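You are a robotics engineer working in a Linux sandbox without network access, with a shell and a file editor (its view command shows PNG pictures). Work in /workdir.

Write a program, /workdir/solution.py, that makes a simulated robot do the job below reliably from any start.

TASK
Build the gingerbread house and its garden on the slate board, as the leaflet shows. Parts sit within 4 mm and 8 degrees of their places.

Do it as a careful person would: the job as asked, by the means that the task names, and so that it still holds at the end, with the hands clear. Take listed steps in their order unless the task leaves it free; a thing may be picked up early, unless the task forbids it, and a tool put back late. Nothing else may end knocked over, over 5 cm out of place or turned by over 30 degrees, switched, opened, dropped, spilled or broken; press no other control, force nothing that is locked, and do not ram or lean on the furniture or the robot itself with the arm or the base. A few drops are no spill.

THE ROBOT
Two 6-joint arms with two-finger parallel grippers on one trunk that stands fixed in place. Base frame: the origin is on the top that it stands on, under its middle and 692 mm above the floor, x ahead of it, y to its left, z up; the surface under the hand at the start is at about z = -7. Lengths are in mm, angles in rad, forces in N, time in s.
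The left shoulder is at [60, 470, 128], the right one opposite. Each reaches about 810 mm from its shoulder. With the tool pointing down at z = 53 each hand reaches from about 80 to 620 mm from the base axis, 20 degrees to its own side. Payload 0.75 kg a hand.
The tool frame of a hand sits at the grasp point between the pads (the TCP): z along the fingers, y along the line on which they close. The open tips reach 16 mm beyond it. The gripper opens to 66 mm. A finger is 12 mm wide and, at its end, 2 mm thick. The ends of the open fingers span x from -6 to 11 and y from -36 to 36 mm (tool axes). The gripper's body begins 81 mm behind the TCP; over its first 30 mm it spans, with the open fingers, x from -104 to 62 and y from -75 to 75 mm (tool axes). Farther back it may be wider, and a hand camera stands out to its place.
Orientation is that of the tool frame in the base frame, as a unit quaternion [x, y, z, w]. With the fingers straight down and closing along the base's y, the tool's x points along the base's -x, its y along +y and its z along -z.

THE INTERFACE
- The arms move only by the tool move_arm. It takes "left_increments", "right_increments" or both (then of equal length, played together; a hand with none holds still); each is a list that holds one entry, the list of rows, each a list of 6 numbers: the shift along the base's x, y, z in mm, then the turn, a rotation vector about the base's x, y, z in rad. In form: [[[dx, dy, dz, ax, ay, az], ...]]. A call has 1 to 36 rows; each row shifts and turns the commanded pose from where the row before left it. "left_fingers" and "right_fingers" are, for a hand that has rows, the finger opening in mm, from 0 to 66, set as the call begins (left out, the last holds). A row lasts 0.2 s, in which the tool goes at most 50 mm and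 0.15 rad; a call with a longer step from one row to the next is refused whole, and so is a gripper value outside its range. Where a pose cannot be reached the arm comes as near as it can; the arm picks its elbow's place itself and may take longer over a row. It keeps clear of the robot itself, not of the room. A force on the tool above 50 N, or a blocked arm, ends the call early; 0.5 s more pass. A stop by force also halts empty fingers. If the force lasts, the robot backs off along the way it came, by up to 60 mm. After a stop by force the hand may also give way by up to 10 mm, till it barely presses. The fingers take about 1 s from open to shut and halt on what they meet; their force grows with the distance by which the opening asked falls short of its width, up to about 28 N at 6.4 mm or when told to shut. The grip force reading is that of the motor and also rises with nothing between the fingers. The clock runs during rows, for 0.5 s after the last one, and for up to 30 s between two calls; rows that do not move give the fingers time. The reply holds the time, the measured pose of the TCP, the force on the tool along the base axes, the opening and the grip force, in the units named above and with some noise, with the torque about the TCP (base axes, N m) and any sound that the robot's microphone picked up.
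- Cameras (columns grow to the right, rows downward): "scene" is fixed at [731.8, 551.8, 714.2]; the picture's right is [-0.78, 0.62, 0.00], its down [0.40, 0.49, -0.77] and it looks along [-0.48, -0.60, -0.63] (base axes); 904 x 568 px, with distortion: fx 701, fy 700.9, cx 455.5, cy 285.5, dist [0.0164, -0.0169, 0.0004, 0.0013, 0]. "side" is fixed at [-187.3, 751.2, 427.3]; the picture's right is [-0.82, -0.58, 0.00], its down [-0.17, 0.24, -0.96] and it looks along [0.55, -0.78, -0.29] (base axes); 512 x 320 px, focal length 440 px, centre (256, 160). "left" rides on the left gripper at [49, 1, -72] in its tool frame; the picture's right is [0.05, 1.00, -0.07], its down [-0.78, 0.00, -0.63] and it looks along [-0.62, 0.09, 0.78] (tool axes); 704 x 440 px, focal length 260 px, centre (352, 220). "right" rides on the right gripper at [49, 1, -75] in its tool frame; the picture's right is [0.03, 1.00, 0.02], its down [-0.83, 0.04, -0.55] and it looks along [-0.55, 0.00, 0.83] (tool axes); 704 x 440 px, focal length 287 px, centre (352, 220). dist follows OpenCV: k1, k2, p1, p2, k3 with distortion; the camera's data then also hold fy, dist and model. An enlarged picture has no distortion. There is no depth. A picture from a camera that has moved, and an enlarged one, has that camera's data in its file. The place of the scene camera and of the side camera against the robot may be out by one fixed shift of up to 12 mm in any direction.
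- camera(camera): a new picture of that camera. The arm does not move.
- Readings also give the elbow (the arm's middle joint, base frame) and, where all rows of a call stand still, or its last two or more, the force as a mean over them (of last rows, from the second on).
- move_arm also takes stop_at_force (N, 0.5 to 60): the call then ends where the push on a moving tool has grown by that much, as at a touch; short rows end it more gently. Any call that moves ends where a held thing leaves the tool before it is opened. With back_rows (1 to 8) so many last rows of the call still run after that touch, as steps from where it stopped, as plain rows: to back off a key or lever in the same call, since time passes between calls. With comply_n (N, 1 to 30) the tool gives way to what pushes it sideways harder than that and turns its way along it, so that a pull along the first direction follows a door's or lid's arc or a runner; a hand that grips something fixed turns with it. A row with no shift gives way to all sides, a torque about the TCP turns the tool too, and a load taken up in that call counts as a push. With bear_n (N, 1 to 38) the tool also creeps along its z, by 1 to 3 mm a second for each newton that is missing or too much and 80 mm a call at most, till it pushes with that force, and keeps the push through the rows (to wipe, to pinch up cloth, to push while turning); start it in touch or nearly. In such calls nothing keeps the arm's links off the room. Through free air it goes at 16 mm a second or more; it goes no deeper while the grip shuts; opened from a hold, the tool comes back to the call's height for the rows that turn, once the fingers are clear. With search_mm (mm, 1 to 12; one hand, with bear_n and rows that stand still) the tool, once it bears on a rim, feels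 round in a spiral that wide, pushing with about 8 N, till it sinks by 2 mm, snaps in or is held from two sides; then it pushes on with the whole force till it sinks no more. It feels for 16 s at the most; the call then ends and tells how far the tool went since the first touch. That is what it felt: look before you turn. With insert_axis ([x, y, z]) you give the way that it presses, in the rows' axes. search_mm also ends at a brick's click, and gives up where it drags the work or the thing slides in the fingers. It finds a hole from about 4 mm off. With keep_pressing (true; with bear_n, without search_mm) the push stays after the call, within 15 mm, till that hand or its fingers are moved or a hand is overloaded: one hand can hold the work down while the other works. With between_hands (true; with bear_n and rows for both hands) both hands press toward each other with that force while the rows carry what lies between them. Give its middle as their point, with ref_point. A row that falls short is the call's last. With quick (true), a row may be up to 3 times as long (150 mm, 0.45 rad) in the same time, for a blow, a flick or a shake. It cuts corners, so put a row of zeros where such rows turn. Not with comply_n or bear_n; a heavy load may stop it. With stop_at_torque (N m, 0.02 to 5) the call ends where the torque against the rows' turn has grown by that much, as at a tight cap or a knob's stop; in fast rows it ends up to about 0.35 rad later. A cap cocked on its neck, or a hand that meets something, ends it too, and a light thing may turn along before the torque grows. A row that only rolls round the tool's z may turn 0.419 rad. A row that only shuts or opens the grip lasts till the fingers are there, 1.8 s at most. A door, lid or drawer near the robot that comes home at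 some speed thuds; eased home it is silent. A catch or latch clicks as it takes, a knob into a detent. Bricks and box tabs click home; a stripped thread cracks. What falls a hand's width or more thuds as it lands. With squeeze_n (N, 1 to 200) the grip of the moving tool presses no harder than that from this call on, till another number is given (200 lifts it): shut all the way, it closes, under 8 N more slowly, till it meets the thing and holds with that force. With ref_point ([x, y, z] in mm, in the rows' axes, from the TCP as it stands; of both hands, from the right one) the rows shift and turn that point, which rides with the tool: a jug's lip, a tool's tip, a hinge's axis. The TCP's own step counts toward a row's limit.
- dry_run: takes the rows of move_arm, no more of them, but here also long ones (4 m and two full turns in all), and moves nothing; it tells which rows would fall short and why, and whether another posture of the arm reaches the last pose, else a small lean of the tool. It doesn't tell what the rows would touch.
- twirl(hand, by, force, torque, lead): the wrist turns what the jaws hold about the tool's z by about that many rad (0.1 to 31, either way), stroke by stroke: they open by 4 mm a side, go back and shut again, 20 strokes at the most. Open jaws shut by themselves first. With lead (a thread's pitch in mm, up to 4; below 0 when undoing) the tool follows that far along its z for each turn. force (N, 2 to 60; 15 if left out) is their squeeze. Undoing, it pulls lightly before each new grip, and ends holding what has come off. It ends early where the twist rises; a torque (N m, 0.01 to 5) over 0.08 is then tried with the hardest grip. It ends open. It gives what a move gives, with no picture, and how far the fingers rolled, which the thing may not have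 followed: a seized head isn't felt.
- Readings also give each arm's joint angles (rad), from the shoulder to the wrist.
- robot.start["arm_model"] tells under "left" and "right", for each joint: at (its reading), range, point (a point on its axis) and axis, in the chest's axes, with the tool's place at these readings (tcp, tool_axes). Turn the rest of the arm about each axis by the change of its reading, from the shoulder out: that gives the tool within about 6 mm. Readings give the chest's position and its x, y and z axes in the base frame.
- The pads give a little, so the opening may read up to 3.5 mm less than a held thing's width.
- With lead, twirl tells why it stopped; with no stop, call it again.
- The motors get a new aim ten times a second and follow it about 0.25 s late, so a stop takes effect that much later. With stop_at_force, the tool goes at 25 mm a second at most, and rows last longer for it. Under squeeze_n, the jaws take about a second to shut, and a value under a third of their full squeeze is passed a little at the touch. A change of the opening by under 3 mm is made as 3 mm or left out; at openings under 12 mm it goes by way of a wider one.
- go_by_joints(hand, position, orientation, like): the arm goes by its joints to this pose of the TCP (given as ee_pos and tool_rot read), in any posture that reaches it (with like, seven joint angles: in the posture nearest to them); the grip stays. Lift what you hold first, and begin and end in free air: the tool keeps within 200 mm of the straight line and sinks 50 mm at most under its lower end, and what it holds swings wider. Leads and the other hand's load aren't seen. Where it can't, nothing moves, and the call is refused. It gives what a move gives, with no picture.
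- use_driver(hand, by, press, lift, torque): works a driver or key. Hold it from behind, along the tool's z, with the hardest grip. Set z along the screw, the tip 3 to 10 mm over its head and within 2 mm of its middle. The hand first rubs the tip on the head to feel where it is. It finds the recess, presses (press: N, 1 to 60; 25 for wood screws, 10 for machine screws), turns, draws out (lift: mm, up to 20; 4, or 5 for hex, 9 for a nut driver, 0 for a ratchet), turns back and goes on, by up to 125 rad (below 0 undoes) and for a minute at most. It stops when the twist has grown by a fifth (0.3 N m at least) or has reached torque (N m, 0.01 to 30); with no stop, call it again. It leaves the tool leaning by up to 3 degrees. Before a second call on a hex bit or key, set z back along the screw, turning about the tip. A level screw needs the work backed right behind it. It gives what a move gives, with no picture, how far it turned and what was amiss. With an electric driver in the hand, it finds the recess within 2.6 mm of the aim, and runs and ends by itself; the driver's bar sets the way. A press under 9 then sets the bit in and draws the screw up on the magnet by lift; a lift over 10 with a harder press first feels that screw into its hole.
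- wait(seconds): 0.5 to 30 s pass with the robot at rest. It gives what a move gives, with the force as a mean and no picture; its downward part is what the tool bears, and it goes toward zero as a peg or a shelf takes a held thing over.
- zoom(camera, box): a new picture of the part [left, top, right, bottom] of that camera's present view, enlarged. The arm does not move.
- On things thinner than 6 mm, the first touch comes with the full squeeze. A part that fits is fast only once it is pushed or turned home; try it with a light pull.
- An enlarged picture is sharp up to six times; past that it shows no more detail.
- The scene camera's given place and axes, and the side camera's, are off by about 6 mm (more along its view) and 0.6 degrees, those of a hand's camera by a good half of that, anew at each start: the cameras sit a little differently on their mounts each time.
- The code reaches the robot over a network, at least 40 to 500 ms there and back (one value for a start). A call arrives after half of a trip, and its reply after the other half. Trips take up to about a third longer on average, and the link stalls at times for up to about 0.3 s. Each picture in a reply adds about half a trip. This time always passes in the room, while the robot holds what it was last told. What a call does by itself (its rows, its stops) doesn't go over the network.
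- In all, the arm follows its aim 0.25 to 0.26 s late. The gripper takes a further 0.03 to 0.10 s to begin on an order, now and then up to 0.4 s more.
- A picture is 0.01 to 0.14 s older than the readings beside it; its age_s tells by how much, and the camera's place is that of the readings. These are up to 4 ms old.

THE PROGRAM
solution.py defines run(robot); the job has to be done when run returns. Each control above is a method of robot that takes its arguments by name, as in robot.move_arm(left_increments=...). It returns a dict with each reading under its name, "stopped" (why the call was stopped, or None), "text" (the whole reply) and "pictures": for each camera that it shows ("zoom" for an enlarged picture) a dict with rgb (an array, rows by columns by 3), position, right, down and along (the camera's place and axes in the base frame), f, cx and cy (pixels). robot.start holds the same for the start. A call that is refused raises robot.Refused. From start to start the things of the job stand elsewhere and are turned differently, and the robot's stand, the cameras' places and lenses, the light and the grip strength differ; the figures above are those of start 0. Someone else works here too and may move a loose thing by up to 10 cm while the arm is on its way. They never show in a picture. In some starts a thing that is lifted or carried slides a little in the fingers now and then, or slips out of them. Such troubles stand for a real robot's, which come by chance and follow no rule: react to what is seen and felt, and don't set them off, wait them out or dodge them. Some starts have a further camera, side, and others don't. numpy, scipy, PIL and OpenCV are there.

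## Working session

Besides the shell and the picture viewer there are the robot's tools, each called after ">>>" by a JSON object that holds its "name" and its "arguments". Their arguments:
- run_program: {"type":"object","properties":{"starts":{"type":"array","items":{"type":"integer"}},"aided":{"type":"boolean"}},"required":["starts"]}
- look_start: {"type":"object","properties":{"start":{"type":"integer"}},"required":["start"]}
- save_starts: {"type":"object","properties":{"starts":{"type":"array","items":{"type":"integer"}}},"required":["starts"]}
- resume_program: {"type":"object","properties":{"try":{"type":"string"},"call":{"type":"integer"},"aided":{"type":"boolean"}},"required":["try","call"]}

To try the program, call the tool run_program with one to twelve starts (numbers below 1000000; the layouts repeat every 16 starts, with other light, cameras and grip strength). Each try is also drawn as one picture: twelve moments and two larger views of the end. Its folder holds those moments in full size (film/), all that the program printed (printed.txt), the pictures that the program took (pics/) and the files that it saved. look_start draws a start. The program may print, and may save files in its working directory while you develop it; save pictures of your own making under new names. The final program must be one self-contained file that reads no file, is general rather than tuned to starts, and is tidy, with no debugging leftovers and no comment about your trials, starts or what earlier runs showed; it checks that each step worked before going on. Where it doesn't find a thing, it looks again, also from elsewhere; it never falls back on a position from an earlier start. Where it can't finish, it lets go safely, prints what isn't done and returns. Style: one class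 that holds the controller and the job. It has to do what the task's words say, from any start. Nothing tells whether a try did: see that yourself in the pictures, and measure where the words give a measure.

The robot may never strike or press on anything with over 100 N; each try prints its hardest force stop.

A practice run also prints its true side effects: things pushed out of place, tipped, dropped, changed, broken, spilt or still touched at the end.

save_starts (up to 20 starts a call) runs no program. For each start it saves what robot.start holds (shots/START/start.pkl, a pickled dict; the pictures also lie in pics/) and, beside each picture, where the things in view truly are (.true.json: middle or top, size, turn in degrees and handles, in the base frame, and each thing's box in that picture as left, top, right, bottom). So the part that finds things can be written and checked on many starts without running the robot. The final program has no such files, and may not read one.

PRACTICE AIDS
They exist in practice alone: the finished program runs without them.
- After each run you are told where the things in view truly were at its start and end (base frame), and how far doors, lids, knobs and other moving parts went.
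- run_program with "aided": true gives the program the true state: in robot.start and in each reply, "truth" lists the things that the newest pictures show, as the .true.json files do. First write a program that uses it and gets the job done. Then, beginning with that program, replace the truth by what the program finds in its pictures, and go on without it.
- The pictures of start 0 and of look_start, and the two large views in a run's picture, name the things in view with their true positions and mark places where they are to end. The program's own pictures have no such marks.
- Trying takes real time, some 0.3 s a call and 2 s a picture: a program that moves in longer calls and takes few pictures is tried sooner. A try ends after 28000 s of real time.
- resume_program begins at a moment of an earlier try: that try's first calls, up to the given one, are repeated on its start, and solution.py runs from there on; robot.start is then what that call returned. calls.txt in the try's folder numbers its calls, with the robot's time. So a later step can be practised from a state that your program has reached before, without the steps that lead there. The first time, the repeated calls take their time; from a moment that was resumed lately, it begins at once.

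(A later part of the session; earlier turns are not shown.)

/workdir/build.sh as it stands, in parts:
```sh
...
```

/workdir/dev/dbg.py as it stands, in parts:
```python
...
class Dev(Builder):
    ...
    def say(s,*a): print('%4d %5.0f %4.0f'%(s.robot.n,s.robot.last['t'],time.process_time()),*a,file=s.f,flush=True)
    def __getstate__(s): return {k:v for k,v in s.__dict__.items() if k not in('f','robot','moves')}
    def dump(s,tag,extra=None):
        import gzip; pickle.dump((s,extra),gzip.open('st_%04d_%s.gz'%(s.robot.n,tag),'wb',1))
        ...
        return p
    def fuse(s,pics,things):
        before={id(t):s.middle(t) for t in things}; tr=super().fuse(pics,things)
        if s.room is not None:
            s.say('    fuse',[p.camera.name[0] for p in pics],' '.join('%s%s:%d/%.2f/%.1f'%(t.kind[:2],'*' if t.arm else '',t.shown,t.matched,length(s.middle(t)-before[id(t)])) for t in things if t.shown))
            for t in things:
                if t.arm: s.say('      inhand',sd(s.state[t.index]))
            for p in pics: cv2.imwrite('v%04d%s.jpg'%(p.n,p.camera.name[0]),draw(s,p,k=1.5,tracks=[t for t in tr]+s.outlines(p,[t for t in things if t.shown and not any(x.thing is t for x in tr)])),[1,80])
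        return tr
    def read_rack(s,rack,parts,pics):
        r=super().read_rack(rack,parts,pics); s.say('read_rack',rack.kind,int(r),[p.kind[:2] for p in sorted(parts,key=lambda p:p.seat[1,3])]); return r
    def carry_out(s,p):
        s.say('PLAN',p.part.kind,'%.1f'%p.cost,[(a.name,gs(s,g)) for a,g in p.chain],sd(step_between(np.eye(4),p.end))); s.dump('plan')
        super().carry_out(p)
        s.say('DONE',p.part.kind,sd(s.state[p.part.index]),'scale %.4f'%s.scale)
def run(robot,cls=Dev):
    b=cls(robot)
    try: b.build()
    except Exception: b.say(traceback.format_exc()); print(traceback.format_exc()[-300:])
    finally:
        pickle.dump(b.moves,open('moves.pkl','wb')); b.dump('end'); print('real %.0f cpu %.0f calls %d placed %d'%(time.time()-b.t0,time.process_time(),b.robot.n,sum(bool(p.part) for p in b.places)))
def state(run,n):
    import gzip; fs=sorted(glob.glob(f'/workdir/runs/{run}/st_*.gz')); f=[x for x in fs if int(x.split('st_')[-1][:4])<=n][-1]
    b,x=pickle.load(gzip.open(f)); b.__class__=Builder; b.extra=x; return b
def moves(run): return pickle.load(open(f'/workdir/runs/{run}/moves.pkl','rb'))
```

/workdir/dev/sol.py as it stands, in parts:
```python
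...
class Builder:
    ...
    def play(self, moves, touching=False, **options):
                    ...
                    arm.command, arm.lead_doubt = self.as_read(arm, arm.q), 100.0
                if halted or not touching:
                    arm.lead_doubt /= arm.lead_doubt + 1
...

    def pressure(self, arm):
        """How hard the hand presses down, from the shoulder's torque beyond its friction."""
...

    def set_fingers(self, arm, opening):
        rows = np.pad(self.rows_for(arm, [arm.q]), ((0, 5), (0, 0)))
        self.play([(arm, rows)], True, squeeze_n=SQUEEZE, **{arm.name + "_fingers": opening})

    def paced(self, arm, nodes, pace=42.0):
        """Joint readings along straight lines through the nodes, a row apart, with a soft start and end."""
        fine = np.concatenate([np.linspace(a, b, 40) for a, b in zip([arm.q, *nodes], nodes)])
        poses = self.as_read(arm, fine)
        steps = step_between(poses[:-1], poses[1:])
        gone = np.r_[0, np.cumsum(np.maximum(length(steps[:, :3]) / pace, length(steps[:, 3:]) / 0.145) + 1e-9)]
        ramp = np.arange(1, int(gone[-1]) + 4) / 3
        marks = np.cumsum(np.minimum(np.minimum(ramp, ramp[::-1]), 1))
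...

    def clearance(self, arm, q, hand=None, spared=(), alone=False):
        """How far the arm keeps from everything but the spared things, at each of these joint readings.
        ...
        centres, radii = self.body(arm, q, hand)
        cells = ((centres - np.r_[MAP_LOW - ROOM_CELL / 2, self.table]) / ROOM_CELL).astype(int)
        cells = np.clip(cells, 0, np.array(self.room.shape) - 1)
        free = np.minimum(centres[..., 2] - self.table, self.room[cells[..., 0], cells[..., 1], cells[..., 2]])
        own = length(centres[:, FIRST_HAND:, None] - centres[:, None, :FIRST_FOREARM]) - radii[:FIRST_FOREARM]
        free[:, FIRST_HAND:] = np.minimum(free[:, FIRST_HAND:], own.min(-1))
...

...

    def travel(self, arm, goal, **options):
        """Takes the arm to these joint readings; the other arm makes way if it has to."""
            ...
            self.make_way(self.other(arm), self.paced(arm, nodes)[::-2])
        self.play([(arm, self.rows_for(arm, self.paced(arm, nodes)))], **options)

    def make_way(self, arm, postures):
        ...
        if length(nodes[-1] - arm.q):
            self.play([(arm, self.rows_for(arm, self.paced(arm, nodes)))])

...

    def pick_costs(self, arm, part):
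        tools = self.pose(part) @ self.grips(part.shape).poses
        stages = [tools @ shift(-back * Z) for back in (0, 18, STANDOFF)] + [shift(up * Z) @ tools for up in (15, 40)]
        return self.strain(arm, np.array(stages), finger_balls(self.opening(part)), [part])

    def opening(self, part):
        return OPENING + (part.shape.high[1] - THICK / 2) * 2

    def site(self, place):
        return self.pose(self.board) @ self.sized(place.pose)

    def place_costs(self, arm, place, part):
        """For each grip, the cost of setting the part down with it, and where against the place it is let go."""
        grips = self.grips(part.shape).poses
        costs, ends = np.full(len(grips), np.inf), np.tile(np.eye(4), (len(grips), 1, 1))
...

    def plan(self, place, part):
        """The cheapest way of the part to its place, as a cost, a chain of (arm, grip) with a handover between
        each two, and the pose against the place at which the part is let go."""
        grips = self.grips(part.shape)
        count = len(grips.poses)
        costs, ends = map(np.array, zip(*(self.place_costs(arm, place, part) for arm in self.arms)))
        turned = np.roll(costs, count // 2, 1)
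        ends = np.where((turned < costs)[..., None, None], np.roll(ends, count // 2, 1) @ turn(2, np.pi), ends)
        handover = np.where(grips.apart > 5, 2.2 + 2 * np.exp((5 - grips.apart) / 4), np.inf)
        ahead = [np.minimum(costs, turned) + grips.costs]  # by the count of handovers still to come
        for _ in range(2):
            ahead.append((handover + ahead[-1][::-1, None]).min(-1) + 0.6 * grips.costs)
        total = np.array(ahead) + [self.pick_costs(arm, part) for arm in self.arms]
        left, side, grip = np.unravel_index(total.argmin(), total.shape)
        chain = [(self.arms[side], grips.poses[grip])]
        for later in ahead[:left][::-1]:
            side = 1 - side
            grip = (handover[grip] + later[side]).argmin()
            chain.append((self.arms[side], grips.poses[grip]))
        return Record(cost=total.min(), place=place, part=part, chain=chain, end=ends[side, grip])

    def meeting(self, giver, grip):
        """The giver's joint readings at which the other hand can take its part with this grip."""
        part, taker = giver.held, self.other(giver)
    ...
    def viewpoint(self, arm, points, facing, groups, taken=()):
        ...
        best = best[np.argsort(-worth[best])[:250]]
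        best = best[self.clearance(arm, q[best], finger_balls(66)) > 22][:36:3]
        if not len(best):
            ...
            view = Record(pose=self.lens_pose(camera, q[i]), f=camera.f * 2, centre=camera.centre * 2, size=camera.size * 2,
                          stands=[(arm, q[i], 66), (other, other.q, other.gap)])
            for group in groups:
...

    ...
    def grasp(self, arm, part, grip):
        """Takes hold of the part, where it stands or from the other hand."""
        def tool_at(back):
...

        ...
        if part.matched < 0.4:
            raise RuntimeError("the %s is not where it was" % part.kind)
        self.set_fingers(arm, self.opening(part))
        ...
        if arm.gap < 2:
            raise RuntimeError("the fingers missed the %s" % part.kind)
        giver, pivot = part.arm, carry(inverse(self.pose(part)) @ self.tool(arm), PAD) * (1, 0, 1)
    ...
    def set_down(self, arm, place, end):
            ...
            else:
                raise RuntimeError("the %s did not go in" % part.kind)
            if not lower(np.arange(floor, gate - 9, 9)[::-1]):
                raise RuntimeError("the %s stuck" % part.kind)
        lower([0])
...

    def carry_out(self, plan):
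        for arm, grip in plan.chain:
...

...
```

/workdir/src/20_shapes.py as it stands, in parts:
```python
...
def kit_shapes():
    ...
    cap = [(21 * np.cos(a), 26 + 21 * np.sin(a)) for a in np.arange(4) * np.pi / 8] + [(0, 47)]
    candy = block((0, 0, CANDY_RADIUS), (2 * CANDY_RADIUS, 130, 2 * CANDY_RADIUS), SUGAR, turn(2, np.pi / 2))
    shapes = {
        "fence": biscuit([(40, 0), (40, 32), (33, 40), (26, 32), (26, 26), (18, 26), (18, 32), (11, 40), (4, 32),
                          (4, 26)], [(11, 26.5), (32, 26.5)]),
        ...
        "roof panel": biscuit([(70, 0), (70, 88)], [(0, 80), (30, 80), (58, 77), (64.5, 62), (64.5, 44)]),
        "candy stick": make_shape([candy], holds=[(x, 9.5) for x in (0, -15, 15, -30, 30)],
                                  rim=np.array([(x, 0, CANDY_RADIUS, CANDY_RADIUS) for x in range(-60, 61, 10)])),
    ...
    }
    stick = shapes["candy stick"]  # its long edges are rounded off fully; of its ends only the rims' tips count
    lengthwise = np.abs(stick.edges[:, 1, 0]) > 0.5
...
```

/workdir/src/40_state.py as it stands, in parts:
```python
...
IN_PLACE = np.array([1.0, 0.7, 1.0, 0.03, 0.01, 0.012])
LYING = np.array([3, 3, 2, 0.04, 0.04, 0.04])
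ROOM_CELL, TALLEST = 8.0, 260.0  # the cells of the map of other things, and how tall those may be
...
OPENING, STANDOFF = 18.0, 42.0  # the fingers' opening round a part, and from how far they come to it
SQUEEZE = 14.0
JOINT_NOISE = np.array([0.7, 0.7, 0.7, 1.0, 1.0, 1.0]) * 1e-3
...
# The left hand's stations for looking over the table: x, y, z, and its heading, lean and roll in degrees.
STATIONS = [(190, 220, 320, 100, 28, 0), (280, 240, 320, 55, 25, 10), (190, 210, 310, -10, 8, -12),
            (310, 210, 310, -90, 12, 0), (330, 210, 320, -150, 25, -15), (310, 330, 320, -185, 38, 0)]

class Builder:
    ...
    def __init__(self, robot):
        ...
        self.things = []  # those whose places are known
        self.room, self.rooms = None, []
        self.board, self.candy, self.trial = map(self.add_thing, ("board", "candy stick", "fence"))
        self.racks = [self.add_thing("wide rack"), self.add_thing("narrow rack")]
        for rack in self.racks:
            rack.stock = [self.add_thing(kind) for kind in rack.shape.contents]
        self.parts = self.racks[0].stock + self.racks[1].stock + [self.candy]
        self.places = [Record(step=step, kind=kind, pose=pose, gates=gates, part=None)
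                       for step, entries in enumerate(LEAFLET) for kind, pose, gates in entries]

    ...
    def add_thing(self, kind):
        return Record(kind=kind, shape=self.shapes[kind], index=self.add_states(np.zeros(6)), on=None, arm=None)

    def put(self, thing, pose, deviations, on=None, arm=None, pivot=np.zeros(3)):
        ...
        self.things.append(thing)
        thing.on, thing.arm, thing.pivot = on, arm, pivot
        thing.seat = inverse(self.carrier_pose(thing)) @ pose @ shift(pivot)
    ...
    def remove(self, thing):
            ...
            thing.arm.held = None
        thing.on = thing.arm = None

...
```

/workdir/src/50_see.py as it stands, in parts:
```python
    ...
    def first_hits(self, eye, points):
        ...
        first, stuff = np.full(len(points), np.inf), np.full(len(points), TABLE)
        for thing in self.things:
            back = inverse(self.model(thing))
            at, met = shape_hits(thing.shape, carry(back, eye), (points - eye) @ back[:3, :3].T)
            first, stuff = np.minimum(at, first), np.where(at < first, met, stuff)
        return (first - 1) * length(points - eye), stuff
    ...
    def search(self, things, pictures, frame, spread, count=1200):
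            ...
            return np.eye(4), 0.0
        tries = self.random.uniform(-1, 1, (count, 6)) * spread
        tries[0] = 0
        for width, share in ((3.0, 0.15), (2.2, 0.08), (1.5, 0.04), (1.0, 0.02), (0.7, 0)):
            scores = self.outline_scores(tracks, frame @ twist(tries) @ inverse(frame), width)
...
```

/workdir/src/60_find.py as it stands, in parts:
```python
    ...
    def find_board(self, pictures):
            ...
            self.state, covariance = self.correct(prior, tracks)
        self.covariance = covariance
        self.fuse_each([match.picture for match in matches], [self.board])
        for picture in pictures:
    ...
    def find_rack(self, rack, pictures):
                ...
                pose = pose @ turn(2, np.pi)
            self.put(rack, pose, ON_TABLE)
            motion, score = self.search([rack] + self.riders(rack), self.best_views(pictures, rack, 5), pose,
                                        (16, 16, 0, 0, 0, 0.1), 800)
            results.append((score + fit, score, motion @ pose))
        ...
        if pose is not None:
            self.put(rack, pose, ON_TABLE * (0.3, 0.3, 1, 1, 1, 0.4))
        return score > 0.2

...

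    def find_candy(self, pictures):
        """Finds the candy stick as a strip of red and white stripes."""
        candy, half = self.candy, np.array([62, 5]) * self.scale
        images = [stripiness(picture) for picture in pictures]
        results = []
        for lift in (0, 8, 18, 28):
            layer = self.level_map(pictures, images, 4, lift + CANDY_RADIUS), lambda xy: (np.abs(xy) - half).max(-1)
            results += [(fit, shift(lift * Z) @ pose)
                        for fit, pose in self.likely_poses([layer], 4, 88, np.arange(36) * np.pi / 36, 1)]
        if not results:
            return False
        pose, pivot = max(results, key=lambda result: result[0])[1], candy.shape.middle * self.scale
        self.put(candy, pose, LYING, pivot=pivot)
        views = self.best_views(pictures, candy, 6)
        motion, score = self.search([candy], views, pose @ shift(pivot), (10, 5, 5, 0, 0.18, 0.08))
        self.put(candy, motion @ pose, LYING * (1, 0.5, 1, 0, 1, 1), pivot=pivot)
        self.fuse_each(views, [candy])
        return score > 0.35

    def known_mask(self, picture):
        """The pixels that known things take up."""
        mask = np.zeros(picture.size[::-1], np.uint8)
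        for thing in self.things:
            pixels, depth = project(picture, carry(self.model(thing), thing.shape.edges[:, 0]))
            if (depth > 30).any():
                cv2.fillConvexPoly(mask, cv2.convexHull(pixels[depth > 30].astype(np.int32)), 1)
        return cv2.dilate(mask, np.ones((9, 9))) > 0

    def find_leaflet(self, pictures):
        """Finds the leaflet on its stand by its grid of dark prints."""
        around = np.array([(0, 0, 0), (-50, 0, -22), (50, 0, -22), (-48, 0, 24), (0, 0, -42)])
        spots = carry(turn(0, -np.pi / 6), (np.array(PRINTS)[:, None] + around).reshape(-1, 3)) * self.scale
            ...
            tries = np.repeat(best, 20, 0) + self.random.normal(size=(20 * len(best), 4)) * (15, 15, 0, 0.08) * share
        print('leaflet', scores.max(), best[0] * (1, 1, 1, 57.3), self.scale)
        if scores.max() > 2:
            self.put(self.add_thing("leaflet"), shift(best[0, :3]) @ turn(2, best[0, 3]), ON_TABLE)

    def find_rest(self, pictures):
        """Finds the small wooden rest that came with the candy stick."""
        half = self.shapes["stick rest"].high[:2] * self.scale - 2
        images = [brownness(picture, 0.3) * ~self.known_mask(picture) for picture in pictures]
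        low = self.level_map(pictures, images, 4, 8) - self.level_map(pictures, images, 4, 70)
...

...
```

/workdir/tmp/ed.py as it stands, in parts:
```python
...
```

View /workdir/tmp/a.png

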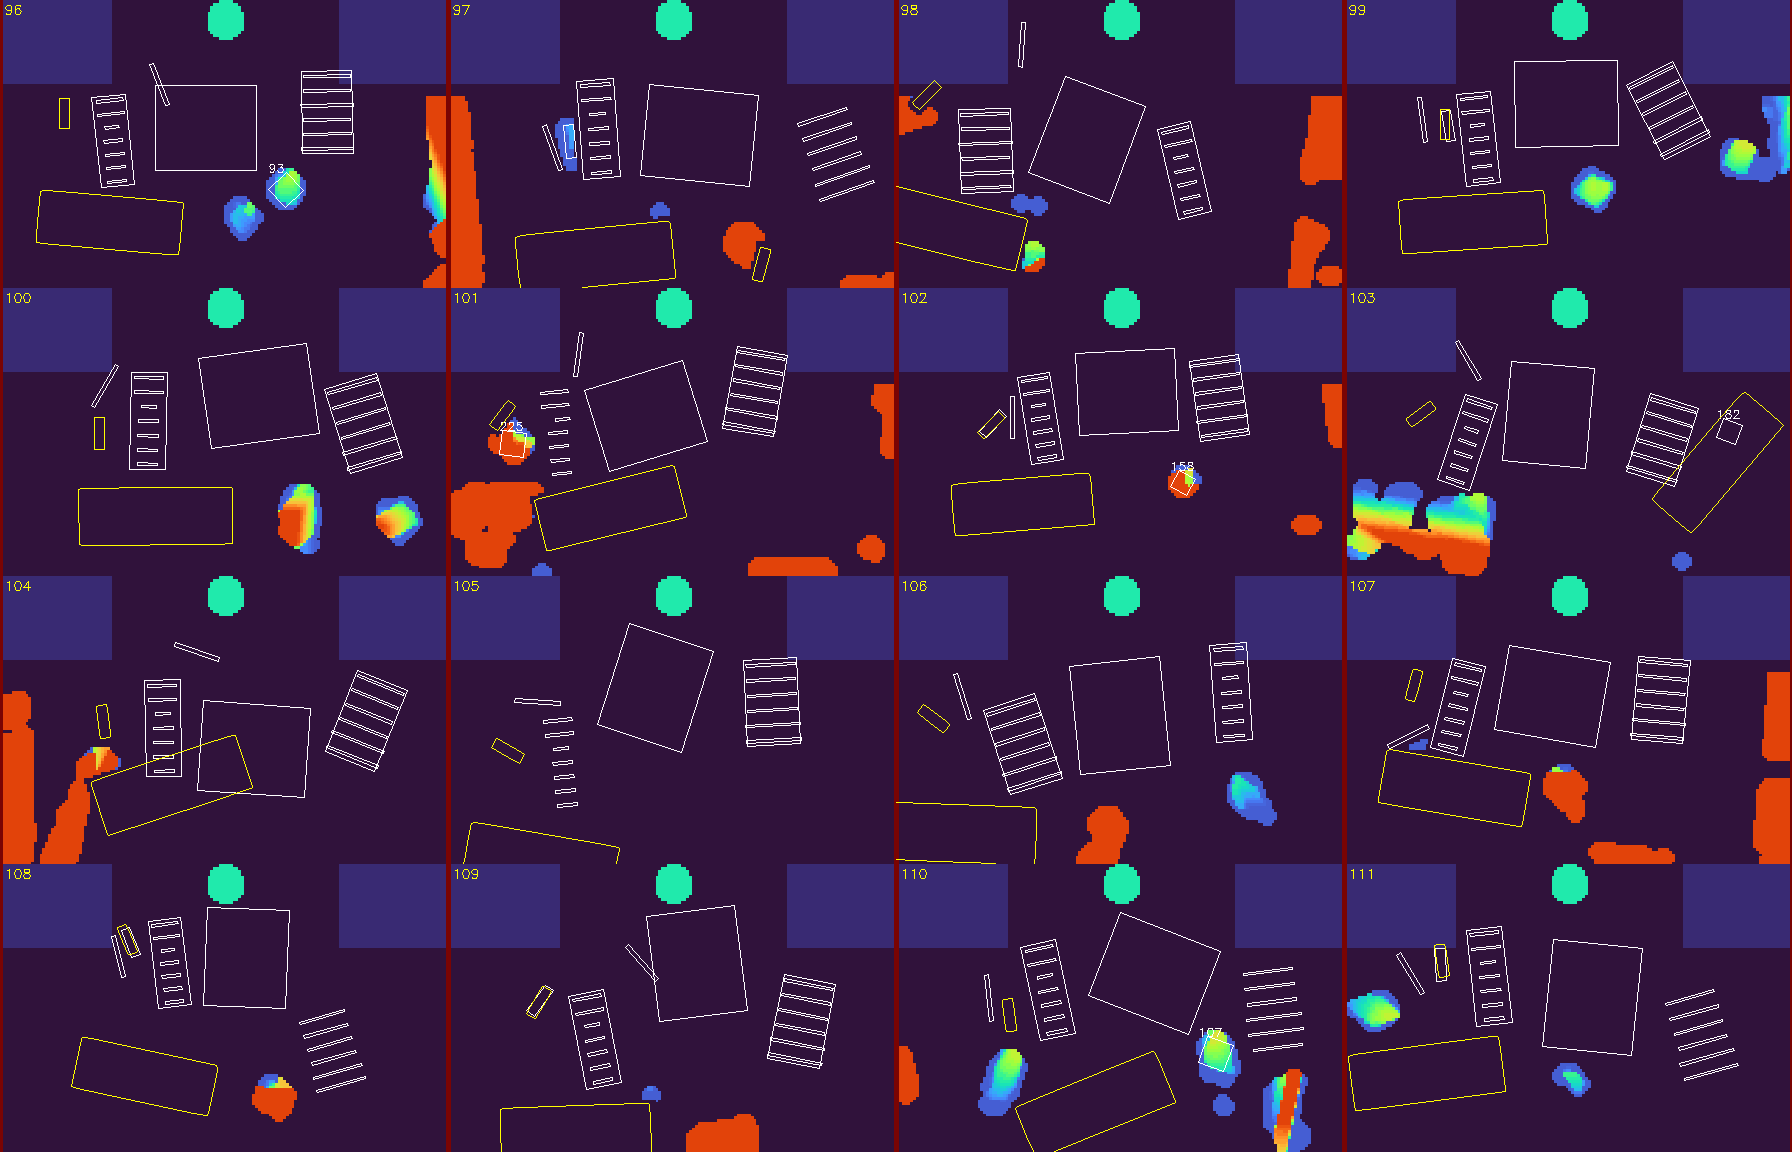

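```bash
cd /workdir; cat > tmp/e1.py <<'EOF'
from ed import *
import re
f='src/20_shapes.py'
sub(f,'''    candy = block((0, 0, CANDY_RADIUS), (2 * CANDY_RADIUS, 130, 2 * CANDY_RADIUS), SUGAR, turn(2, np.pi / 2))
''','''    ring = [(CANDY_RADIUS * np.cos(a), CANDY_RADIUS * (1 + np.sin(a))) for a in np.arange(16) * np.pi / 8]
    candy = prism(ring, 130, SUGAR, turn(2, np.pi / 2), bevel=0)
''')
s=open(f).read(); i=s.index('    stick = shapes["candy stick"]'); s=s[:i].replace('    shapes = {\n','    return {\n')+'\n\n'; open(f,'w').write(s)
sub(f,'holds=[(x, 9.5) for x in (0, -15, 15, -30, 30)]','holds=[(x, 9.5) for x in (0, 15, 30)]')
f='src/40_state.py'
sub(f,'''STATIONS = [(190, 220, 320, 100, 28, 0), (280, 240, 320, 55, 25, 10), (190, 210, 310, -10, 8, -12),
''','''STATIONS = [(300, 200, 310, 0, 0, 0), (190, 220, 320, 100, 28, 0), (280, 240, 320, 55, 25, 10),
            (370, 380, 330, 0, -28, 0), (290, 150, 330, -5, -28, 0), (190, 210, 310, -10, 8, -12),
''')
sub(f,'''        self.places = [Record(step=step, kind=kind, pose=pose, gates=gates, part=None)
''','''        self.places = [Record(step=step, kind=kind, on=self.board, pose=pose, gates=gates, part=None)
''')
sub(f,'''        return Record(kind=kind, shape=self.shapes[kind], index=self.add_states(np.zeros(6)), on=None, arm=None)
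''','''        return Record(kind=kind, shape=self.shapes[kind], index=self.add_states(np.zeros(6)), on=None, arm=None,
                      place=None, shown=0, matched=0.0)
''')
sub(f,'thing.on, thing.arm, thing.pivot = on, arm, pivot','thing.on, thing.arm, thing.pivot, thing.play = on, arm, pivot, deviations')
sub(f,'        thing.on = thing.arm = None','        thing.on = thing.arm = thing.place = None')
sub(f,'''        self.board, self.candy, self.trial = map(self.add_thing, ("board", "candy stick", "fence"))
''','''        self.board, self.candy, self.leaflet, self.rest, self.trial = map(
            self.add_thing, ("board", "candy stick", "leaflet", "stick rest", "fence"))
''')
sub(f,'gates=gates, part=None)','gates=gates)')
sub(f,'LYING = np.array([3, 3, 2, 0.04, 0.04, 0.04])','LYING = np.array([3, 3, 0.2, 0, 0.002, 0.04])\nPROPPED = np.array([3, 3, 2, 0, 0.04, 0.04])')
f='src/60_find.py'
sub(f,'self.add_thing("leaflet")','self.leaflet'); sub(f,'self.add_thing("stick rest")','self.rest')
sub(f,'        around = np.array([(0, 0, 0), (-50','        self.remove(self.leaflet)\n        around = np.array([(0, 0, 0), (-50')
sub(f,'''        half = self.shapes["stick rest"].high[:2] * self.scale - 2
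''','''        self.remove(self.rest)
        half = self.rest.shape.high[:2] * self.scale - 2
''')
sub(f,"""            print('rest', fit)
            self.put""","""            if fit > 0.42:
                self.put""")
sub(f,"        print('leaflet', scores.max(), best[0] * (1, 1, 1, 57.3), self.scale)\n","        self.leaflet.matched = scores.max()\n")
method(f,'find_candy','''
    def find_candy(self, pictures):
        """Finds the candy stick as a strip of red and white stripes."""
        candy, half = self.candy, np.array([62, 5]) * self.scale
        images = [stripiness(picture) for picture in pictures]
        results = []
        for lift in (0, 8, 18, 28):
            layer = self.level_map(pictures, images, 4, lift + CANDY_RADIUS), lambda xy: (np.abs(xy) - half).max(-1)
            for fit, pose in self.likely_poses([layer], 4, 88, np.arange(36) * np.pi / 36, 1):
                propped = self.gap_around(candy, pose) < 0
                if propped or not lift:
                    results.append((fit, shift(lift * Z) @ pose, PROPPED if propped else LYING))
        if not results:
            return False
        _, pose, deviations = max(results, key=lambda result: result[0])
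        pivot = candy.shape.middle * self.scale
        self.put(candy, pose, deviations, pivot=pivot)
        views = self.best_views(pictures, candy, 6)
        motion, score = self.search([candy], views, pose @ shift(pivot), 3.5 * deviations)
        self.put(candy, motion @ pose, deviations, pivot=pivot)
        self.fuse_each(views, [candy])
        return score > 0.3

    def gap_around(self, part, pose):
        """How far the part at this pose would keep from the other known things."""
        centres = carry(pose, part.shape.rim[:, :3] * self.scale)
        return min((shape_distance(thing.shape, carry(inverse(self.model(thing)), centres)) - part.shape.rim[:, 3]).min()
                   for thing in self.things if thing is not part)
''')
f='src/70_move.py'
sub(f,'if halted or not touching:','if halted or not (touching or self.pressure(arm) > TOUCH):')
method(f,'pressure','''
    def lever(self, arm):
        return length(link_frames(arm.q)[5, :2, 3])

    def pressure(self, arm):
        """How hard the hand presses down, from the shoulder's torque beyond its friction."""
        return (arm.effort - joint_slack(arm.q))[1] * STIFFNESS[1] * 1000 / self.lever(arm)
''')
method(f,'set_fingers','''
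    def set_fingers(self, arm, opening):
        """Opens the fingers so far, or at 0 shuts them gently, and waits till they are at rest."""
        for _ in range(4):
            gap = arm.gap
            if abs(gap - opening) > 2:
                self.play([(arm, np.zeros((1, 6)))], True, squeeze_n=200 if gap > 13 < opening else SQUEEZE,
                          **{arm.name + "_fingers": opening})
            if abs(arm.gap - gap) < 1:
                break
''')
method(f,'settle','''
    def settle(self, arm, tool, tolerance, touching=False):
        """Steers the tool until it is within the tolerances along its own x, y and z, or bears on something."""
        for _ in range(4):
            left = step_between(self.tool(arm), tool)
            there = (np.abs(left[:3] @ tool[:3, :3]) < tolerance).all() and length(left[3:]) < 0.015
            if there or self.pressure(arm) > TOUCH:
                break
            self.steer(arm, tool, touching)

    def lower(self, arm, tool_at, start, end, boldness=1.0):
        """Lowers the tool from level to level, by strides that are harmless for the arm's stiffness at this
        reach. Tells whether it got to the end without being held up."""
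        stride = boldness * np.clip(self.lever(arm) ** 2 / 50e3, 1.8, 3.6)
        for level in np.linspace(start, end, int(max(start - end, 0) / stride) + 2)[1:]:
            if all(self.pressure_after(arm, tool_at(level)) > 6.4 for _ in range(2)):
                return False
        return True

    def pressure_after(self, arm, tool):
        """Steers the tool; gives how hard it then presses, with each mm that it stays too high counted as 2 N."""
        return -2 * self.steer(arm, tool, True)[2] + self.pressure(arm)
''')
sub(f,'def travel(self, arm, goal, **options):','def travel(self, arm, goal):')
sub(f,'self.paced(arm, nodes)))], **options)','self.paced(arm, nodes)))])')
sub('src/40_state.py','SQUEEZE = 14.0','SQUEEZE, TOUCH = 14.0, 4.0  # the grip on a part, and the downward force that counts as a touch\nWIDE = 66.0  # the fingers\' opening for looking')
f='src/80_plan.py'
sub(f,'return self.pose(self.board) @ self.sized(place.pose)','return self.pose(place.on) @ self.sized(place.pose)')
method(f,'pick_costs','''
    def pick_costs(self, arm, part):
        """For each grip, the cost of taking the part with it; a part in a hand has only the grip that it is in."""
        tools = self.pose(part) @ self.grips(part.shape).poses
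        if part.arm:
            misses = length(step_between(tools, self.tool(arm)) * (1, 1, 1, 60, 60, 60))
            return np.where((misses == misses.min()) & (part.arm is arm), 0, np.inf)
        top = self.lift_height(part)
        stages = [tools @ shift(-back * Z) for back in (0, 18, STANDOFF)] + [shift(up * Z) @ tools for up in (top / 2, top)]
        return self.strain(arm, np.array(stages), finger_balls(self.opening(part)), [part])

    def lift_height(self, part):
        return max(part.place.gates if part.place else (), default=12) * self.scale + 24
''')
method(f,'plan','''
    def plan(self, place, part):
        """The cheapest way of the part to its place, as a cost, a chain of (arm, grip) with a handover between
        each two, and the pose against the place at which the part is let go."""
        grips = self.grips(part.shape)
        count = len(grips.poses)
        busy = np.array([[np.inf if arm.held and arm.held is not part else 0] for arm in self.arms])
        costs, ends = map(np.array, zip(*(self.place_costs(arm, place, part) for arm in self.arms)))
        turned = np.roll(costs, count // 2, 1)
        ends = np.where((turned < costs)[..., None, None], np.roll(ends, count // 2, 1) @ turn(2, np.pi), ends)
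        handover = np.where(grips.apart > 5, 2.2 + 2 * np.exp((5 - grips.apart) / 4), np.inf)
        ahead = [np.minimum(costs, turned) + grips.costs + busy]  # by the count of handovers still to come
        for _ in range(2):
            ahead.append((handover + ahead[-1][::-1, None]).min(-1) + 0.6 * grips.costs + busy)
        total = np.array(ahead) + [self.pick_costs(arm, part) for arm in self.arms]
        left, side, grip = np.unravel_index(total.argmin(), total.shape)
        chain = [(self.arms[side], grip)]
        for later in ahead[:left][::-1]:
            side = 1 - side
            grip = (handover[grip] + later[side]).argmin()
            chain.append((self.arms[side], grip))
        return Record(cost=total.min(), place=place, part=part, chain=chain, end=ends[side, grip])
''')
s=open(f).read().replace('finger_balls(66)','finger_balls(WIDE)').replace('q[i], 66)','q[i], WIDE)'); open(f,'w').write(s)
EOF
PYTHONPATH=tmp python tmp/e1.py
cat > src/85_look.py <<'EOF'

    # ----------------------------------------------------------------------------------------- looking

    def overview(self):
        """Takes both hands along their stations over the table and gives the pictures."""
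        pictures = []
        for x, y, z, heading, lean, roll in STATIONS:
            goals = []
            for arm in self.arms:
                angles = np.radians((heading * arm.side, 180 + lean, roll * arm.side)) + self.random.normal(size=3) * 0.04
                tool = shift((x, y * arm.side, z)) @ turn(2, angles[0]) @ turn(1, angles[1]) @ turn(0, angles[2])
                goals.append((arm, solve_joints(inverse(arm.shoulder) @ tool)))
            if self.rooms and (not pictures or any(arm.held for arm in self.arms)):
                for arm, goal in goals:
                    if self.clearance(arm, goal[None], alone=True) > BERTH:
                        self.travel(arm, goal)
                    if not arm.held:
                        self.set_fingers(arm, WIDE)
            else:
                self.play([(arm, self.rows_for(arm, self.paced(arm, [goal]))) for arm, goal in goals])
            pictures += [self.snap(arm.name) for arm in self.arms]
        return pictures + [self.snap("scene")]

    def survey(self):
        """Finds the board, the racks, all parts and whatever stands in the way."""
        pictures = self.overview()
        if not self.find_board(pictures):
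            raise RuntimeError("the board was not found")
        for rack in self.racks:
            if not self.find_rack(rack, pictures):
                raise RuntimeError("the %s was not found" % rack.kind)
        self.fuse_each(pictures, [self.board] + self.racks)
        unread = [rack for rack in self.racks if not rack.studied]
        for rack in unread:
            self.read_rack(rack, rack.stock, self.best_views(pictures, rack, 4))
        if not (self.candy.arm or self.in_place(self.candy) or self.find_candy(pictures)):
            self.remove(self.candy)
        self.find_leaflet(pictures)
        self.find_rest(pictures)
        self.map_room(pictures)
        for rack in unread:
            self.study_rack(rack)
        self.surveyed = True

    def outline_points(self, thing):
        return carry(self.model(thing), thing.shape.edges[::max(1, len(thing.shape.edges) // 60), 0])

    def study_rack(self, rack):
        """Takes close views of a rack until it is sure which part stands in which slot."""
        arm, pictures, things = self.arms[int(self.middle(rack)[1] < 0)], [], [rack] + rack.stock
        while len(pictures) < 4:
            points = np.concatenate([self.outline_points(thing) for thing in things])
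            self.travel(arm, self.viewpoint(arm, points, self.pose(rack)[:3, 1] * 1.4, [rack.stock], pictures))
            pictures.append(self.snap(arm.name, points))
            self.fuse(pictures[-1:], [rack, self.board])
            if len(pictures) > 1 and self.read_rack(rack, rack.stock, pictures) > 60:
                break
        self.fuse_each(pictures, things)
        for part in rack.stock:
            part.slot = Record(kind="slot", on=rack, pose=shift(part.seat[:3, 3] * (0, 1, 1)), gates=(RACK_TOP - RACK_FLOOR,))
        rack.studied = True

    def seen(self, thing):
        return thing.shown >= 12 and thing.matched > 0.45

    def look(self, names, points):
        """Fits the things about these points to new pictures. One that matches poorly is searched for."""
        pictures = [picture for picture in (self.snap(name, points) for name in names) if picture]
        things = [thing for thing in self.things if thing.shape.stuff.any()
                  and shape_distance(thing.shape, carry(inverse(self.model(thing)), points)).min() < 60]
        before = self.state.copy(), self.covariance.copy()
        self.fuse(pictures, things)
        for thing in things:
            if thing.shown < 20 or thing.matched > 0.85:
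                continue
            group, seat, matched = [thing] + self.riders(thing), thing.seat, thing.matched
            frame = self.pose(thing) @ shift(thing.pivot)
            motion, score = self.search(group, pictures, frame, 7 * thing.play)
            if score < max(self.search(group, pictures, frame, np.zeros(6), 10)[1] + 0.12, 0.3):
                continue
            after = self.state, self.covariance, [(other.shown, other.matched) for other in things]
            thing.seat = seat @ twist(self.state[thing.index]) @ inverse(frame) @ motion @ frame
            self.state, self.covariance = (array.copy() for array in before)
            self.forget(thing.index, thing.play / 2)
            moved = self.state.copy(), self.covariance.copy()
            self.fuse(pictures, things)
            if thing.shown >= 20 and thing.matched > max(matched + 0.12, 0.6):
                before = moved
            else:
                thing.seat, self.state, self.covariance = seat, *after[:2]
                for other, result in zip(things, after[2]):
                    other.shown, other.matched = result
        return pictures

    def examine(self, arm, points, facing, groups, helpers=()):
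        """Looks from up to three places, until something of each group of things has been recognised."""
        pictures = []
        for _ in range(3):
            self.travel(arm, self.viewpoint(arm, points, facing, groups, pictures))
            self.set_fingers(arm, WIDE)
            pictures += self.look([arm.name, *helpers], points)
            if all(any(map(self.seen, group)) for group in groups):
                return True
        return False

    def misfit(self, part, pose):
        """How far the part is from this pose, either way round, in units of what is allowed."""
        middle = shift(part.shape.middle * self.scale)
        steps = step_between(pose @ turn(2, np.array([0, np.pi])) @ middle, self.pose(part) @ middle)
        if part is self.candy:
            steps[:, 3:] = np.cross(pose[:3, 0], self.pose(part)[:3, 0])
        return max(length(steps[0, :3]) / 4, length(steps[:, 3:]).min() / np.radians(8))

    def in_place(self, part):
        return among(part.place, self.places) and self.misfit(part, self.site(part.place)) < 0.85
EOF
cat > src/90_job.py <<'EOF'

    # ----------------------------------------------------------------------------------------- the job

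    def grasp(self, arm, part, grip):
        """Takes hold of the part, where it stands or from the other hand."""
        def tool_at(back):
            return self.pose(part) @ grip @ shift(-back * Z)

        if not self.examine(arm, self.outline_points(part), self.pose(part)[:3, 1], [[part]]):
            self.surveyed = False
            raise RuntimeError("the %s is not where it was" % part.kind)
        self.set_fingers(arm, self.opening(part))
        self.travel(arm, self.joints_for(arm, tool_at(STANDOFF)))
        self.look([arm.name], self.outline_points(part))
        if not any(self.seen(thing) for thing in (part, part.on) if thing) or self.miss(arm, tool_at(STANDOFF)) > 25:
            raise RuntimeError("the %s has been moved" % part.kind)
        self.steer(arm, tool_at(STANDOFF - 10))
        self.settle(arm, tool_at(STANDOFF - 12), (4, 2, 6))
        self.steer(arm, tool_at(8))
        if part is self.candy:
            self.settle(arm, tool_at(5), (2, 1.2, 1.5))
            if not self.lower(arm, tool_at, 5, 0):
                self.steer(arm, self.tool(arm) @ shift(-Z), True)
        else:
            self.settle(arm, tool_at(0), (2, 0.8, 1.5))
            if self.miss(arm, tool_at(0)) > 5:
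                raise RuntimeError("the fingers did not get round the %s" % part.kind)
        self.set_fingers(arm, 0)
        if abs(arm.gap - 2 * part.shape.high[1] * self.scale) > 3.5:
            raise RuntimeError("the fingers missed the %s" % part.kind)
        giver, holder, lifted = part.arm, part.on, shift(self.lift_height(part) * Z) @ self.tool(arm)
        pivot = carry(inverse(self.pose(part)) @ self.tool(arm), PAD) * (1, 0, 1)
        slip = step_between(np.eye(4), shift(-pivot) @ grip @ inverse(self.tool(arm)) @ self.pose(part) @ shift(pivot))
        pose = self.tool(arm) @ inverse(grip) @ shift(pivot) @ twist(slip * (1, 0, 1, 0, 1, 0)) @ shift(-pivot)
        self.put(part, pose, IN_HAND, arm=arm, pivot=pivot)
        if giver:
            self.withdraw(giver, part)
        else:
            self.steer(arm, shift(6 * Z) @ self.tool(arm), True)
            self.steer(arm, lifted)
        if holder:
            self.loosen(holder.index, 3 * NUDGED)

    def miss(self, arm, tool):
        return length(step_between(self.tool(arm), tool)[:3])

    def withdraw(self, arm, part):
        self.set_fingers(arm, self.opening(part) - 4)
        start = self.tool(arm)
        for back in (8, STANDOFF):
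            self.steer(arm, start @ shift(-back * Z))

    def set_down(self, arm, place, end):
        """Guides the held part into its place by sight, lets go of it there and looks how it sits."""
        part, watcher = arm.held, self.other(arm)
        ground = [place.on] + self.riders(place.on)
        gates = [gate * self.scale - end[2, 3] for gate in place.gates] or [4]

        def tool_at(level):
            return shift(level * Z) @ self.site(place) @ end @ inverse(self.pose(part)) @ self.tool(arm)

        def height():
            return self.middle(part)[2] - carry(self.site(place) @ end, part.shape.middle * self.scale)[2]

        def scene():
            points = self.outline_points(part)
            return np.r_[points, carry(self.site(place) @ inverse(self.pose(part)), points)]

        def check():
            self.loosen(part.index, SLIDING)
            self.look([watcher.name, arm.name], scene())
            if not any(map(self.seen, ground)) or self.miss(arm, tool_at(height())) > 25:
                raise RuntimeError("the %s has been moved" % place.on.kind)
            if among(place, self.places) and not among(place, self.due_places()):
                raise RuntimeError("a part that was in its place has shifted")

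        self.travel(arm, self.joints_for(arm, tool_at(gates[0] + 26)))
        arm.claim = self.joints_for(arm, np.array([tool_at(0), tool_at(gates[0] / 2), tool_at(0) @ shift(-STANDOFF * Z)]))
        if watcher.held:
            check()
        elif not self.examine(watcher, scene(), self.site(place)[:3, 1], [[part], ground], [arm.name, "scene"]):
            self.surveyed = any(map(self.seen, ground))
            raise RuntimeError("the %s and its place were not both seen" % part.kind)
        arm.claim = arm.claim[:0]
        if self.miss(arm, tool_at(gates[0] + 26)) > 25:
            raise RuntimeError("the %s or its place has moved" % part.kind)
        self.steer(arm, tool_at(gates[0] + 17))
        self.steer(arm, tool_at(gates[0] + 10))
        for gate, floor in zip(gates, [gate + 8 for gate in gates[1:]] + [3]):
            for _ in range(4):
                self.steer(arm, tool_at(gate + 4), gate < gates[0])
                check()
                self.settle(arm, tool_at(gate + 3), (1.5, 1, 2.5), gate < gates[0])
                if self.lower(arm, tool_at, gate + 1, max(gate - 6, 1)):
                    break
            else:
                raise RuntimeError("the %s did not go in" % part.kind)
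            if gate - 8 > floor and not self.lower(arm, tool_at, gate - 6, floor, 2.5):
                raise RuntimeError("the %s stuck" % part.kind)
        for _ in range(3):
            self.lower(arm, tool_at, height(), 0)
            check()
            if height() < 1.5:
                break
        if height() > 3.5:
            raise RuntimeError("the %s did not go all the way down" % part.kind)
        self.put(part, self.site(place), IN_PLACE, on=place.on)
        part.place = place
        self.withdraw(arm, part)
        self.loosen(place.on.index, NUDGED)
        self.look([watcher.name, arm.name], scene())
        if not (self.seen(part) or self.examine(arm, scene(), self.site(place)[:3, 1], [[part]])):
            self.remove(part)
            raise RuntimeError("the %s did not stay" % part.kind)

    def carry_out(self, plan):
        grips = self.grips(plan.part.shape)
        for arm, grip in plan.chain:
            plan.grip = grip
            if plan.part.arm is self.other(arm):
                self.travel(plan.part.arm, self.meeting(plan.part.arm, grips.poses[grip]))
            if plan.part.arm is not arm:
                self.grasp(arm, plan.part, grips.poses[grip])
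        self.set_down(plan.part.arm, plan.place, plan.end)

    def open_places(self):
        filled = [part.place for part in self.parts if self.in_place(part)]
        return [place for place in self.places if not among(place, filled)]

    def due_places(self):
        """The open places of the leaflet's first step that isn't done."""
        waiting = self.open_places()
        return [place for place in waiting if place.step == waiting[0].step]

    def places_aside(self, part):
        """Where the part can be put out of the way: its slot in the rack, or for the candy the bare table."""
        if part is not self.candy:
            return [part.slot]
        spots = twist(self.random.uniform((120, -480, self.table, 0, 0, -1.6), (480, 480, self.table, 0, 0, 1.6), (300, 6)))
        spots = [spot for spot in spots if self.room_at(carry(spot, part.shape.rim[:, :3])).min() > 45
                 and self.gap_around(part, spot) > 35]
        spots.sort(key=lambda spot: length(spot[:3, 3] - self.middle(part)))
        seats = [inverse(self.pose(self.board)) @ spot for spot in spots[:4]]
        return [Record(kind="table", on=self.board, pose=shift(seat[:3, 3] * (1 / self.scale - 1)) @ seat, gates=())
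                for seat in seats]

    def wanted_moves(self):
        """Lists of (place, part) to choose the next move from, the most urgent list first."""
        due = self.due_places()
        if due[0].kind != self.candy.kind and self.knows(self.candy) and (self.candy.arm or any(
                shape_distance(self.shapes[place.kind], carry(inverse(self.site(place)), self.outline_points(self.candy))).min() < 20
                for place in due)):
            yield [(place, self.candy) for place in self.places_aside(self.candy)]
        free = [part for part in self.parts if self.knows(part) and not self.in_place(part)]
        moves = [(place, part) for place in due for part in free if place.kind == part.kind]
        yield [(place, part) for place, part in moves if part.place is place]
        moves = [(place, part) for place, part in moves if not among(place, [other.place for other in free])]
        yield [(place, part) for place, part in moves if part.arm]
        yield [(place, part) for part in free if part.arm for place in self.places_aside(part)]
        yield moves

    def next_plan(self):
        for moves in self.wanted_moves():
            for self.room in self.rooms:
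                plan = min((self.plan(*move) for move in moves), key=lambda plan: plan.cost, default=None)
                if plan and np.isfinite(plan.cost):
                    return plan
        self.room, self.surveyed = self.rooms[0], False
        raise RuntimeError("no %s can be got at" % self.due_places()[0].kind)

    def back_off(self):
        """Takes both hands clear of whatever they are at, and notes a part that has left the fingers."""
        for arm in self.arms:
            arm.claim = arm.claim[:0]
            if arm.held and arm.gap < 2.5:
                self.remove(arm.held)
            if not arm.held and arm.gap < OPENING - 5:
                self.set_fingers(arm, OPENING)
        for arm in sorted(self.arms, key=lambda arm: bool(arm.held)) if self.rooms else ():
            start = self.tool(arm)
            for way in (6, 20, 45, 70, 95, 120):
                goal = shift(way * Z) @ start if arm.held else start @ shift(-way * Z)
                if self.clearance(arm, arm.q[None]) > 12 or joint_room(self.joints_for(arm, goal)) < -0.05:
                    break
                self.steer(arm, goal, way < 10)

    def build(self):
        """Works through the leaflet; after a trouble it backs off and goes on from what it then finds."""
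        troubles, shaken = 0, False
        for _ in range(60):
            plan = None
            try:
                if shaken:
                    self.back_off()
                if not self.open_places() or troubles > 15:
                    return
                if not self.surveyed:
                    self.survey()
                plan = self.next_plan()
                self.carry_out(plan)
                shaken = False
            except (RuntimeError, self.robot.Refused) as trouble:
                print("Trouble: %s" % trouble)
                troubles, shaken = troubles + 1, True
                if plan:
                    self.grips(plan.part.shape).costs[plan.grip] += 0.4

    def finish(self):
        """Puts down whatever is still held and takes the hands clear of the work."""
        for arm in self.arms if self.rooms else ():
            try:
                if arm.held:
                    self.carry_out(min((self.plan(place, arm.held) for place in self.places_aside(arm.held)),
                                       key=lambda plan: plan.cost))
                self.travel(arm, self.joints_for(arm, shift((260, 330 * arm.side, 310)) @ turn(1, np.pi)))
            except (RuntimeError, self.robot.Refused) as trouble:
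                print("Trouble: %s" % trouble)
        missing = [place.kind for place in self.open_places()]
        print("Not done: " + ", ".join(missing) if missing else "All parts are in their places.")


def run(robot):
    builder = Builder(robot)
    builder.build()
    builder.finish()
EOF
cat > tmp/e2.py <<'EOF'
from ed import *
f='src/70_move.py'
sub(f,'''        cells = ((centres - np.r_[MAP_LOW - ROOM_CELL / 2, self.table]) / ROOM_CELL).astype(int)
        cells = np.clip(cells, 0, np.array(self.room.shape) - 1)
        free = np.minimum(centres[..., 2] - self.table, self.room[cells[..., 0], cells[..., 1], cells[..., 2]])
''','''        free = np.minimum(centres[..., 2] - self.table, self.room_at(centres))
''')
sub(f,'''    def clearance(self''','''    def room_at(self, points):
        """How far the points are from what the map holds."""
        cells = ((points - np.r_[MAP_LOW - ROOM_CELL / 2, self.table]) / ROOM_CELL).astype(int)
        return self.room[tuple(np.moveaxis(np.clip(cells, 0, np.array(self.room.shape) - 1), -1, 0))]

    def clearance(self''')
f='src/40_state.py'
sub(f,'self.room, self.rooms = None, []','self.room, self.rooms, self.surveyed = None, [], False')
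sub(f,'rack.stock = [self.add_thing(kind) for kind in rack.shape.contents]','rack.stock, rack.studied = [self.add_thing(kind) for kind in rack.shape.contents], False')
sub('src/60_find.py','''        self.covariance = covariance
        self.fuse_each([match''','''        self.covariance, self.board.play = covariance, ON_TABLE
        self.fuse_each([match''')
sub('src/60_find.py','''            self.put(rack, pose, ON_TABLE * (0.3, 0.3, 1, 1, 1, 0.4))
''','''            self.put(rack, pose, ON_TABLE)
            self.forget(rack.index, ON_TABLE * (0.3, 0.3, 1, 1, 1, 0.4))
''')
f='dev/dbg.py'
method(f,'carry_out','''
    def carry_out(s,p):
        G=s.grips(p.part.shape).poses
        s.say('PLAN',p.part.kind,'->',p.place.kind,'%.1f'%p.cost,'room',[r is s.room for r in s.rooms].index(True),[(a.name,gs(s,G[g])) for a,g in p.chain],sd(step_between(np.eye(4),p.end))); s.dump('plan')
        super().carry_out(p)
        s.say('DONE',p.part.kind,sd(step_between(np.eye(4),inverse(s.site(p.place))@s.pose(p.part))),'misfit %.2f'%s.misfit(p.part,s.site(p.place)),'scale %.4f'%s.scale)
    def overview(s):
        P=super().overview(); Q=[copy.copy(p) for p in P]
        for p in Q: p.rgb=cv2.imencode('.jpg',p.rgb.round().astype(np.uint8),[1,98,cv2.IMWRITE_JPEG_SAMPLING_FACTOR,cv2.IMWRITE_JPEG_SAMPLING_FACTOR_444])[1]; p.tones=None
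        s.dump('overview',Q); return P
    def survey(s):
        super().survey(); s.say('SURVEY leaflet %.1f'%s.leaflet.matched,'rest',s.knows(s.rest),'candy',s.knows(s.candy) and s.middle(s.candy))
    def look(s,*a):
        seats=[(t,t.seat,s.pose(t)) for t in s.things]; s.quiet=[]; P=super().look(*a); pics,things=s.quiet[-1]; s.quiet=None
        for t,seat,pose in seats:
            if t.seat is not seat: s.say('JUMP',t.kind,sd(step_between(np.eye(4),inverse(pose@shift(t.pivot))@s.pose(t)@shift(t.pivot))))
        for p in pics: p.pose=s.lens_pose(p.camera,p.q)
        s.report(pics,things,{id(t):carry(pose,t.shape.middle*s.scale) for t,_,pose in seats}); return P
    quiet=None
''')
method(f,'fuse','''
    def fuse(s,pics,things):
        before={id(t):s.middle(t) for t in things}; tr=super().fuse(pics,things)
        if s.quiet is not None: s.quiet.append((pics,things))
        elif s.room is not None and sys._getframe(1).f_code.co_name!='fuse_each': s.report(pics,things,before)
        return tr
    def report(s,pics,things,before):
        s.say('    fuse',''.join(p.camera.name[0] for p in pics),' '.join('%s%s:%d/%.2f/%.1f'%(t.kind[:2],'*' if t.arm else '',t.shown,t.matched,length(s.middle(t)-before[id(t)])) for t in things if t.shown),*[sd(s.state[t.index]) for t in things if t.arm])
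        for p in pics: cv2.imwrite('v%04d%s.jpg'%(p.n,p.camera.name[0]),draw(s,p,things,k=1.5),[1,80])
''')
method(f,'run','''
def run(robot,cls=Dev,most=4):
    import sol
    b=cls(robot); count=[0]
    def told(text):
        b.say('TOLD',text); print(b.robot.n,text[:90])
        if text.startswith('Trouble'):
            b.dump('trouble'); count[0]+=1
            if count[0]>=most: raise KeyError('too many troubles')
    sol.print=told
    try: b.build(); b.finish()
    except Exception: b.say(traceback.format_exc()); print(traceback.format_exc()[-100:])
    finally:
        pickle.dump(b.moves,open('moves.pkl','wb')); b.dump('end'); print('real %.0f cpu %.0f calls %d open %d'%(time.time()-b.t0,time.process_time(),b.robot.n,len(b.open_places())))
def pictures(b):
    for p in b.extra: p.rgb=cv2.imdecode(p.rgb,1).astype(np.float32); p.tones=tones(p.rgb)
    return b.extra
''')
sub(f,"if k not in('f','robot','moves')}","if k not in('f','robot','moves','quiet')}")
sub('src/60_find.py','''            self.rooms.append((ndimage.distance_transform_edt((heights > skyline[..., None]) & ~pole) - 0.5) * ROOM_CELL)
''','''            distances = ndimage.distance_transform_edt((heights > skyline[..., None]) & ~pole)
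            self.rooms.append((distances.astype(np.float32) - 0.5) * ROOM_CELL)
''')
EOF
PYTHONPATH=tmp python tmp/e2.py; ./build.sh; python -c "
import sys; sys.path.insert(0,'dev'); import dbg"; python -m pyflakes dev/sol.py 2>&1 | head; df -h /workdir | tail -1; du -sh runs/014*; ls runs/014_start111 | grep -v '^v0\|^st_'
```

```text
python3.13: No module named pyflakes
/dev/vda        252G  3.0G   79G   4% /
78M	runs/014_start101
164M	runs/014_start111
calls.txt
film
film.png
log.txt
moves.pkl
pics
printed.txt
solution.py
```

```bash
cd /workdir; cat > tmp/e2.py <<'EOF'
from ed import *
sub('src/90_job.py','''            self.loosen(part.index, SLIDING)
''','''            for thing in [part] + ground[1:]:
                self.loosen(thing.index, thing.play / 3 * (length(self.middle(thing) - self.middle(part)) < 125))
''')
sub('src/85_look.py','''        before = self.state.copy(), self.covariance.copy()
''','''        for thing in self.things:
            thing.shown = 0
        before = self.state.copy(), self.covariance.copy()
''')
sub('src/50_see.py','''        tries = self.random.uniform(-1, 1, (count, 6)) * spread
''','''        tries = self.random.uniform(-1, 1, (count, 6))
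        tries *= np.abs(tries) * spread
''')
EOF
PYTHONPATH=tmp python tmp/e2.py; ./build.sh
```

```text
(no output)
```

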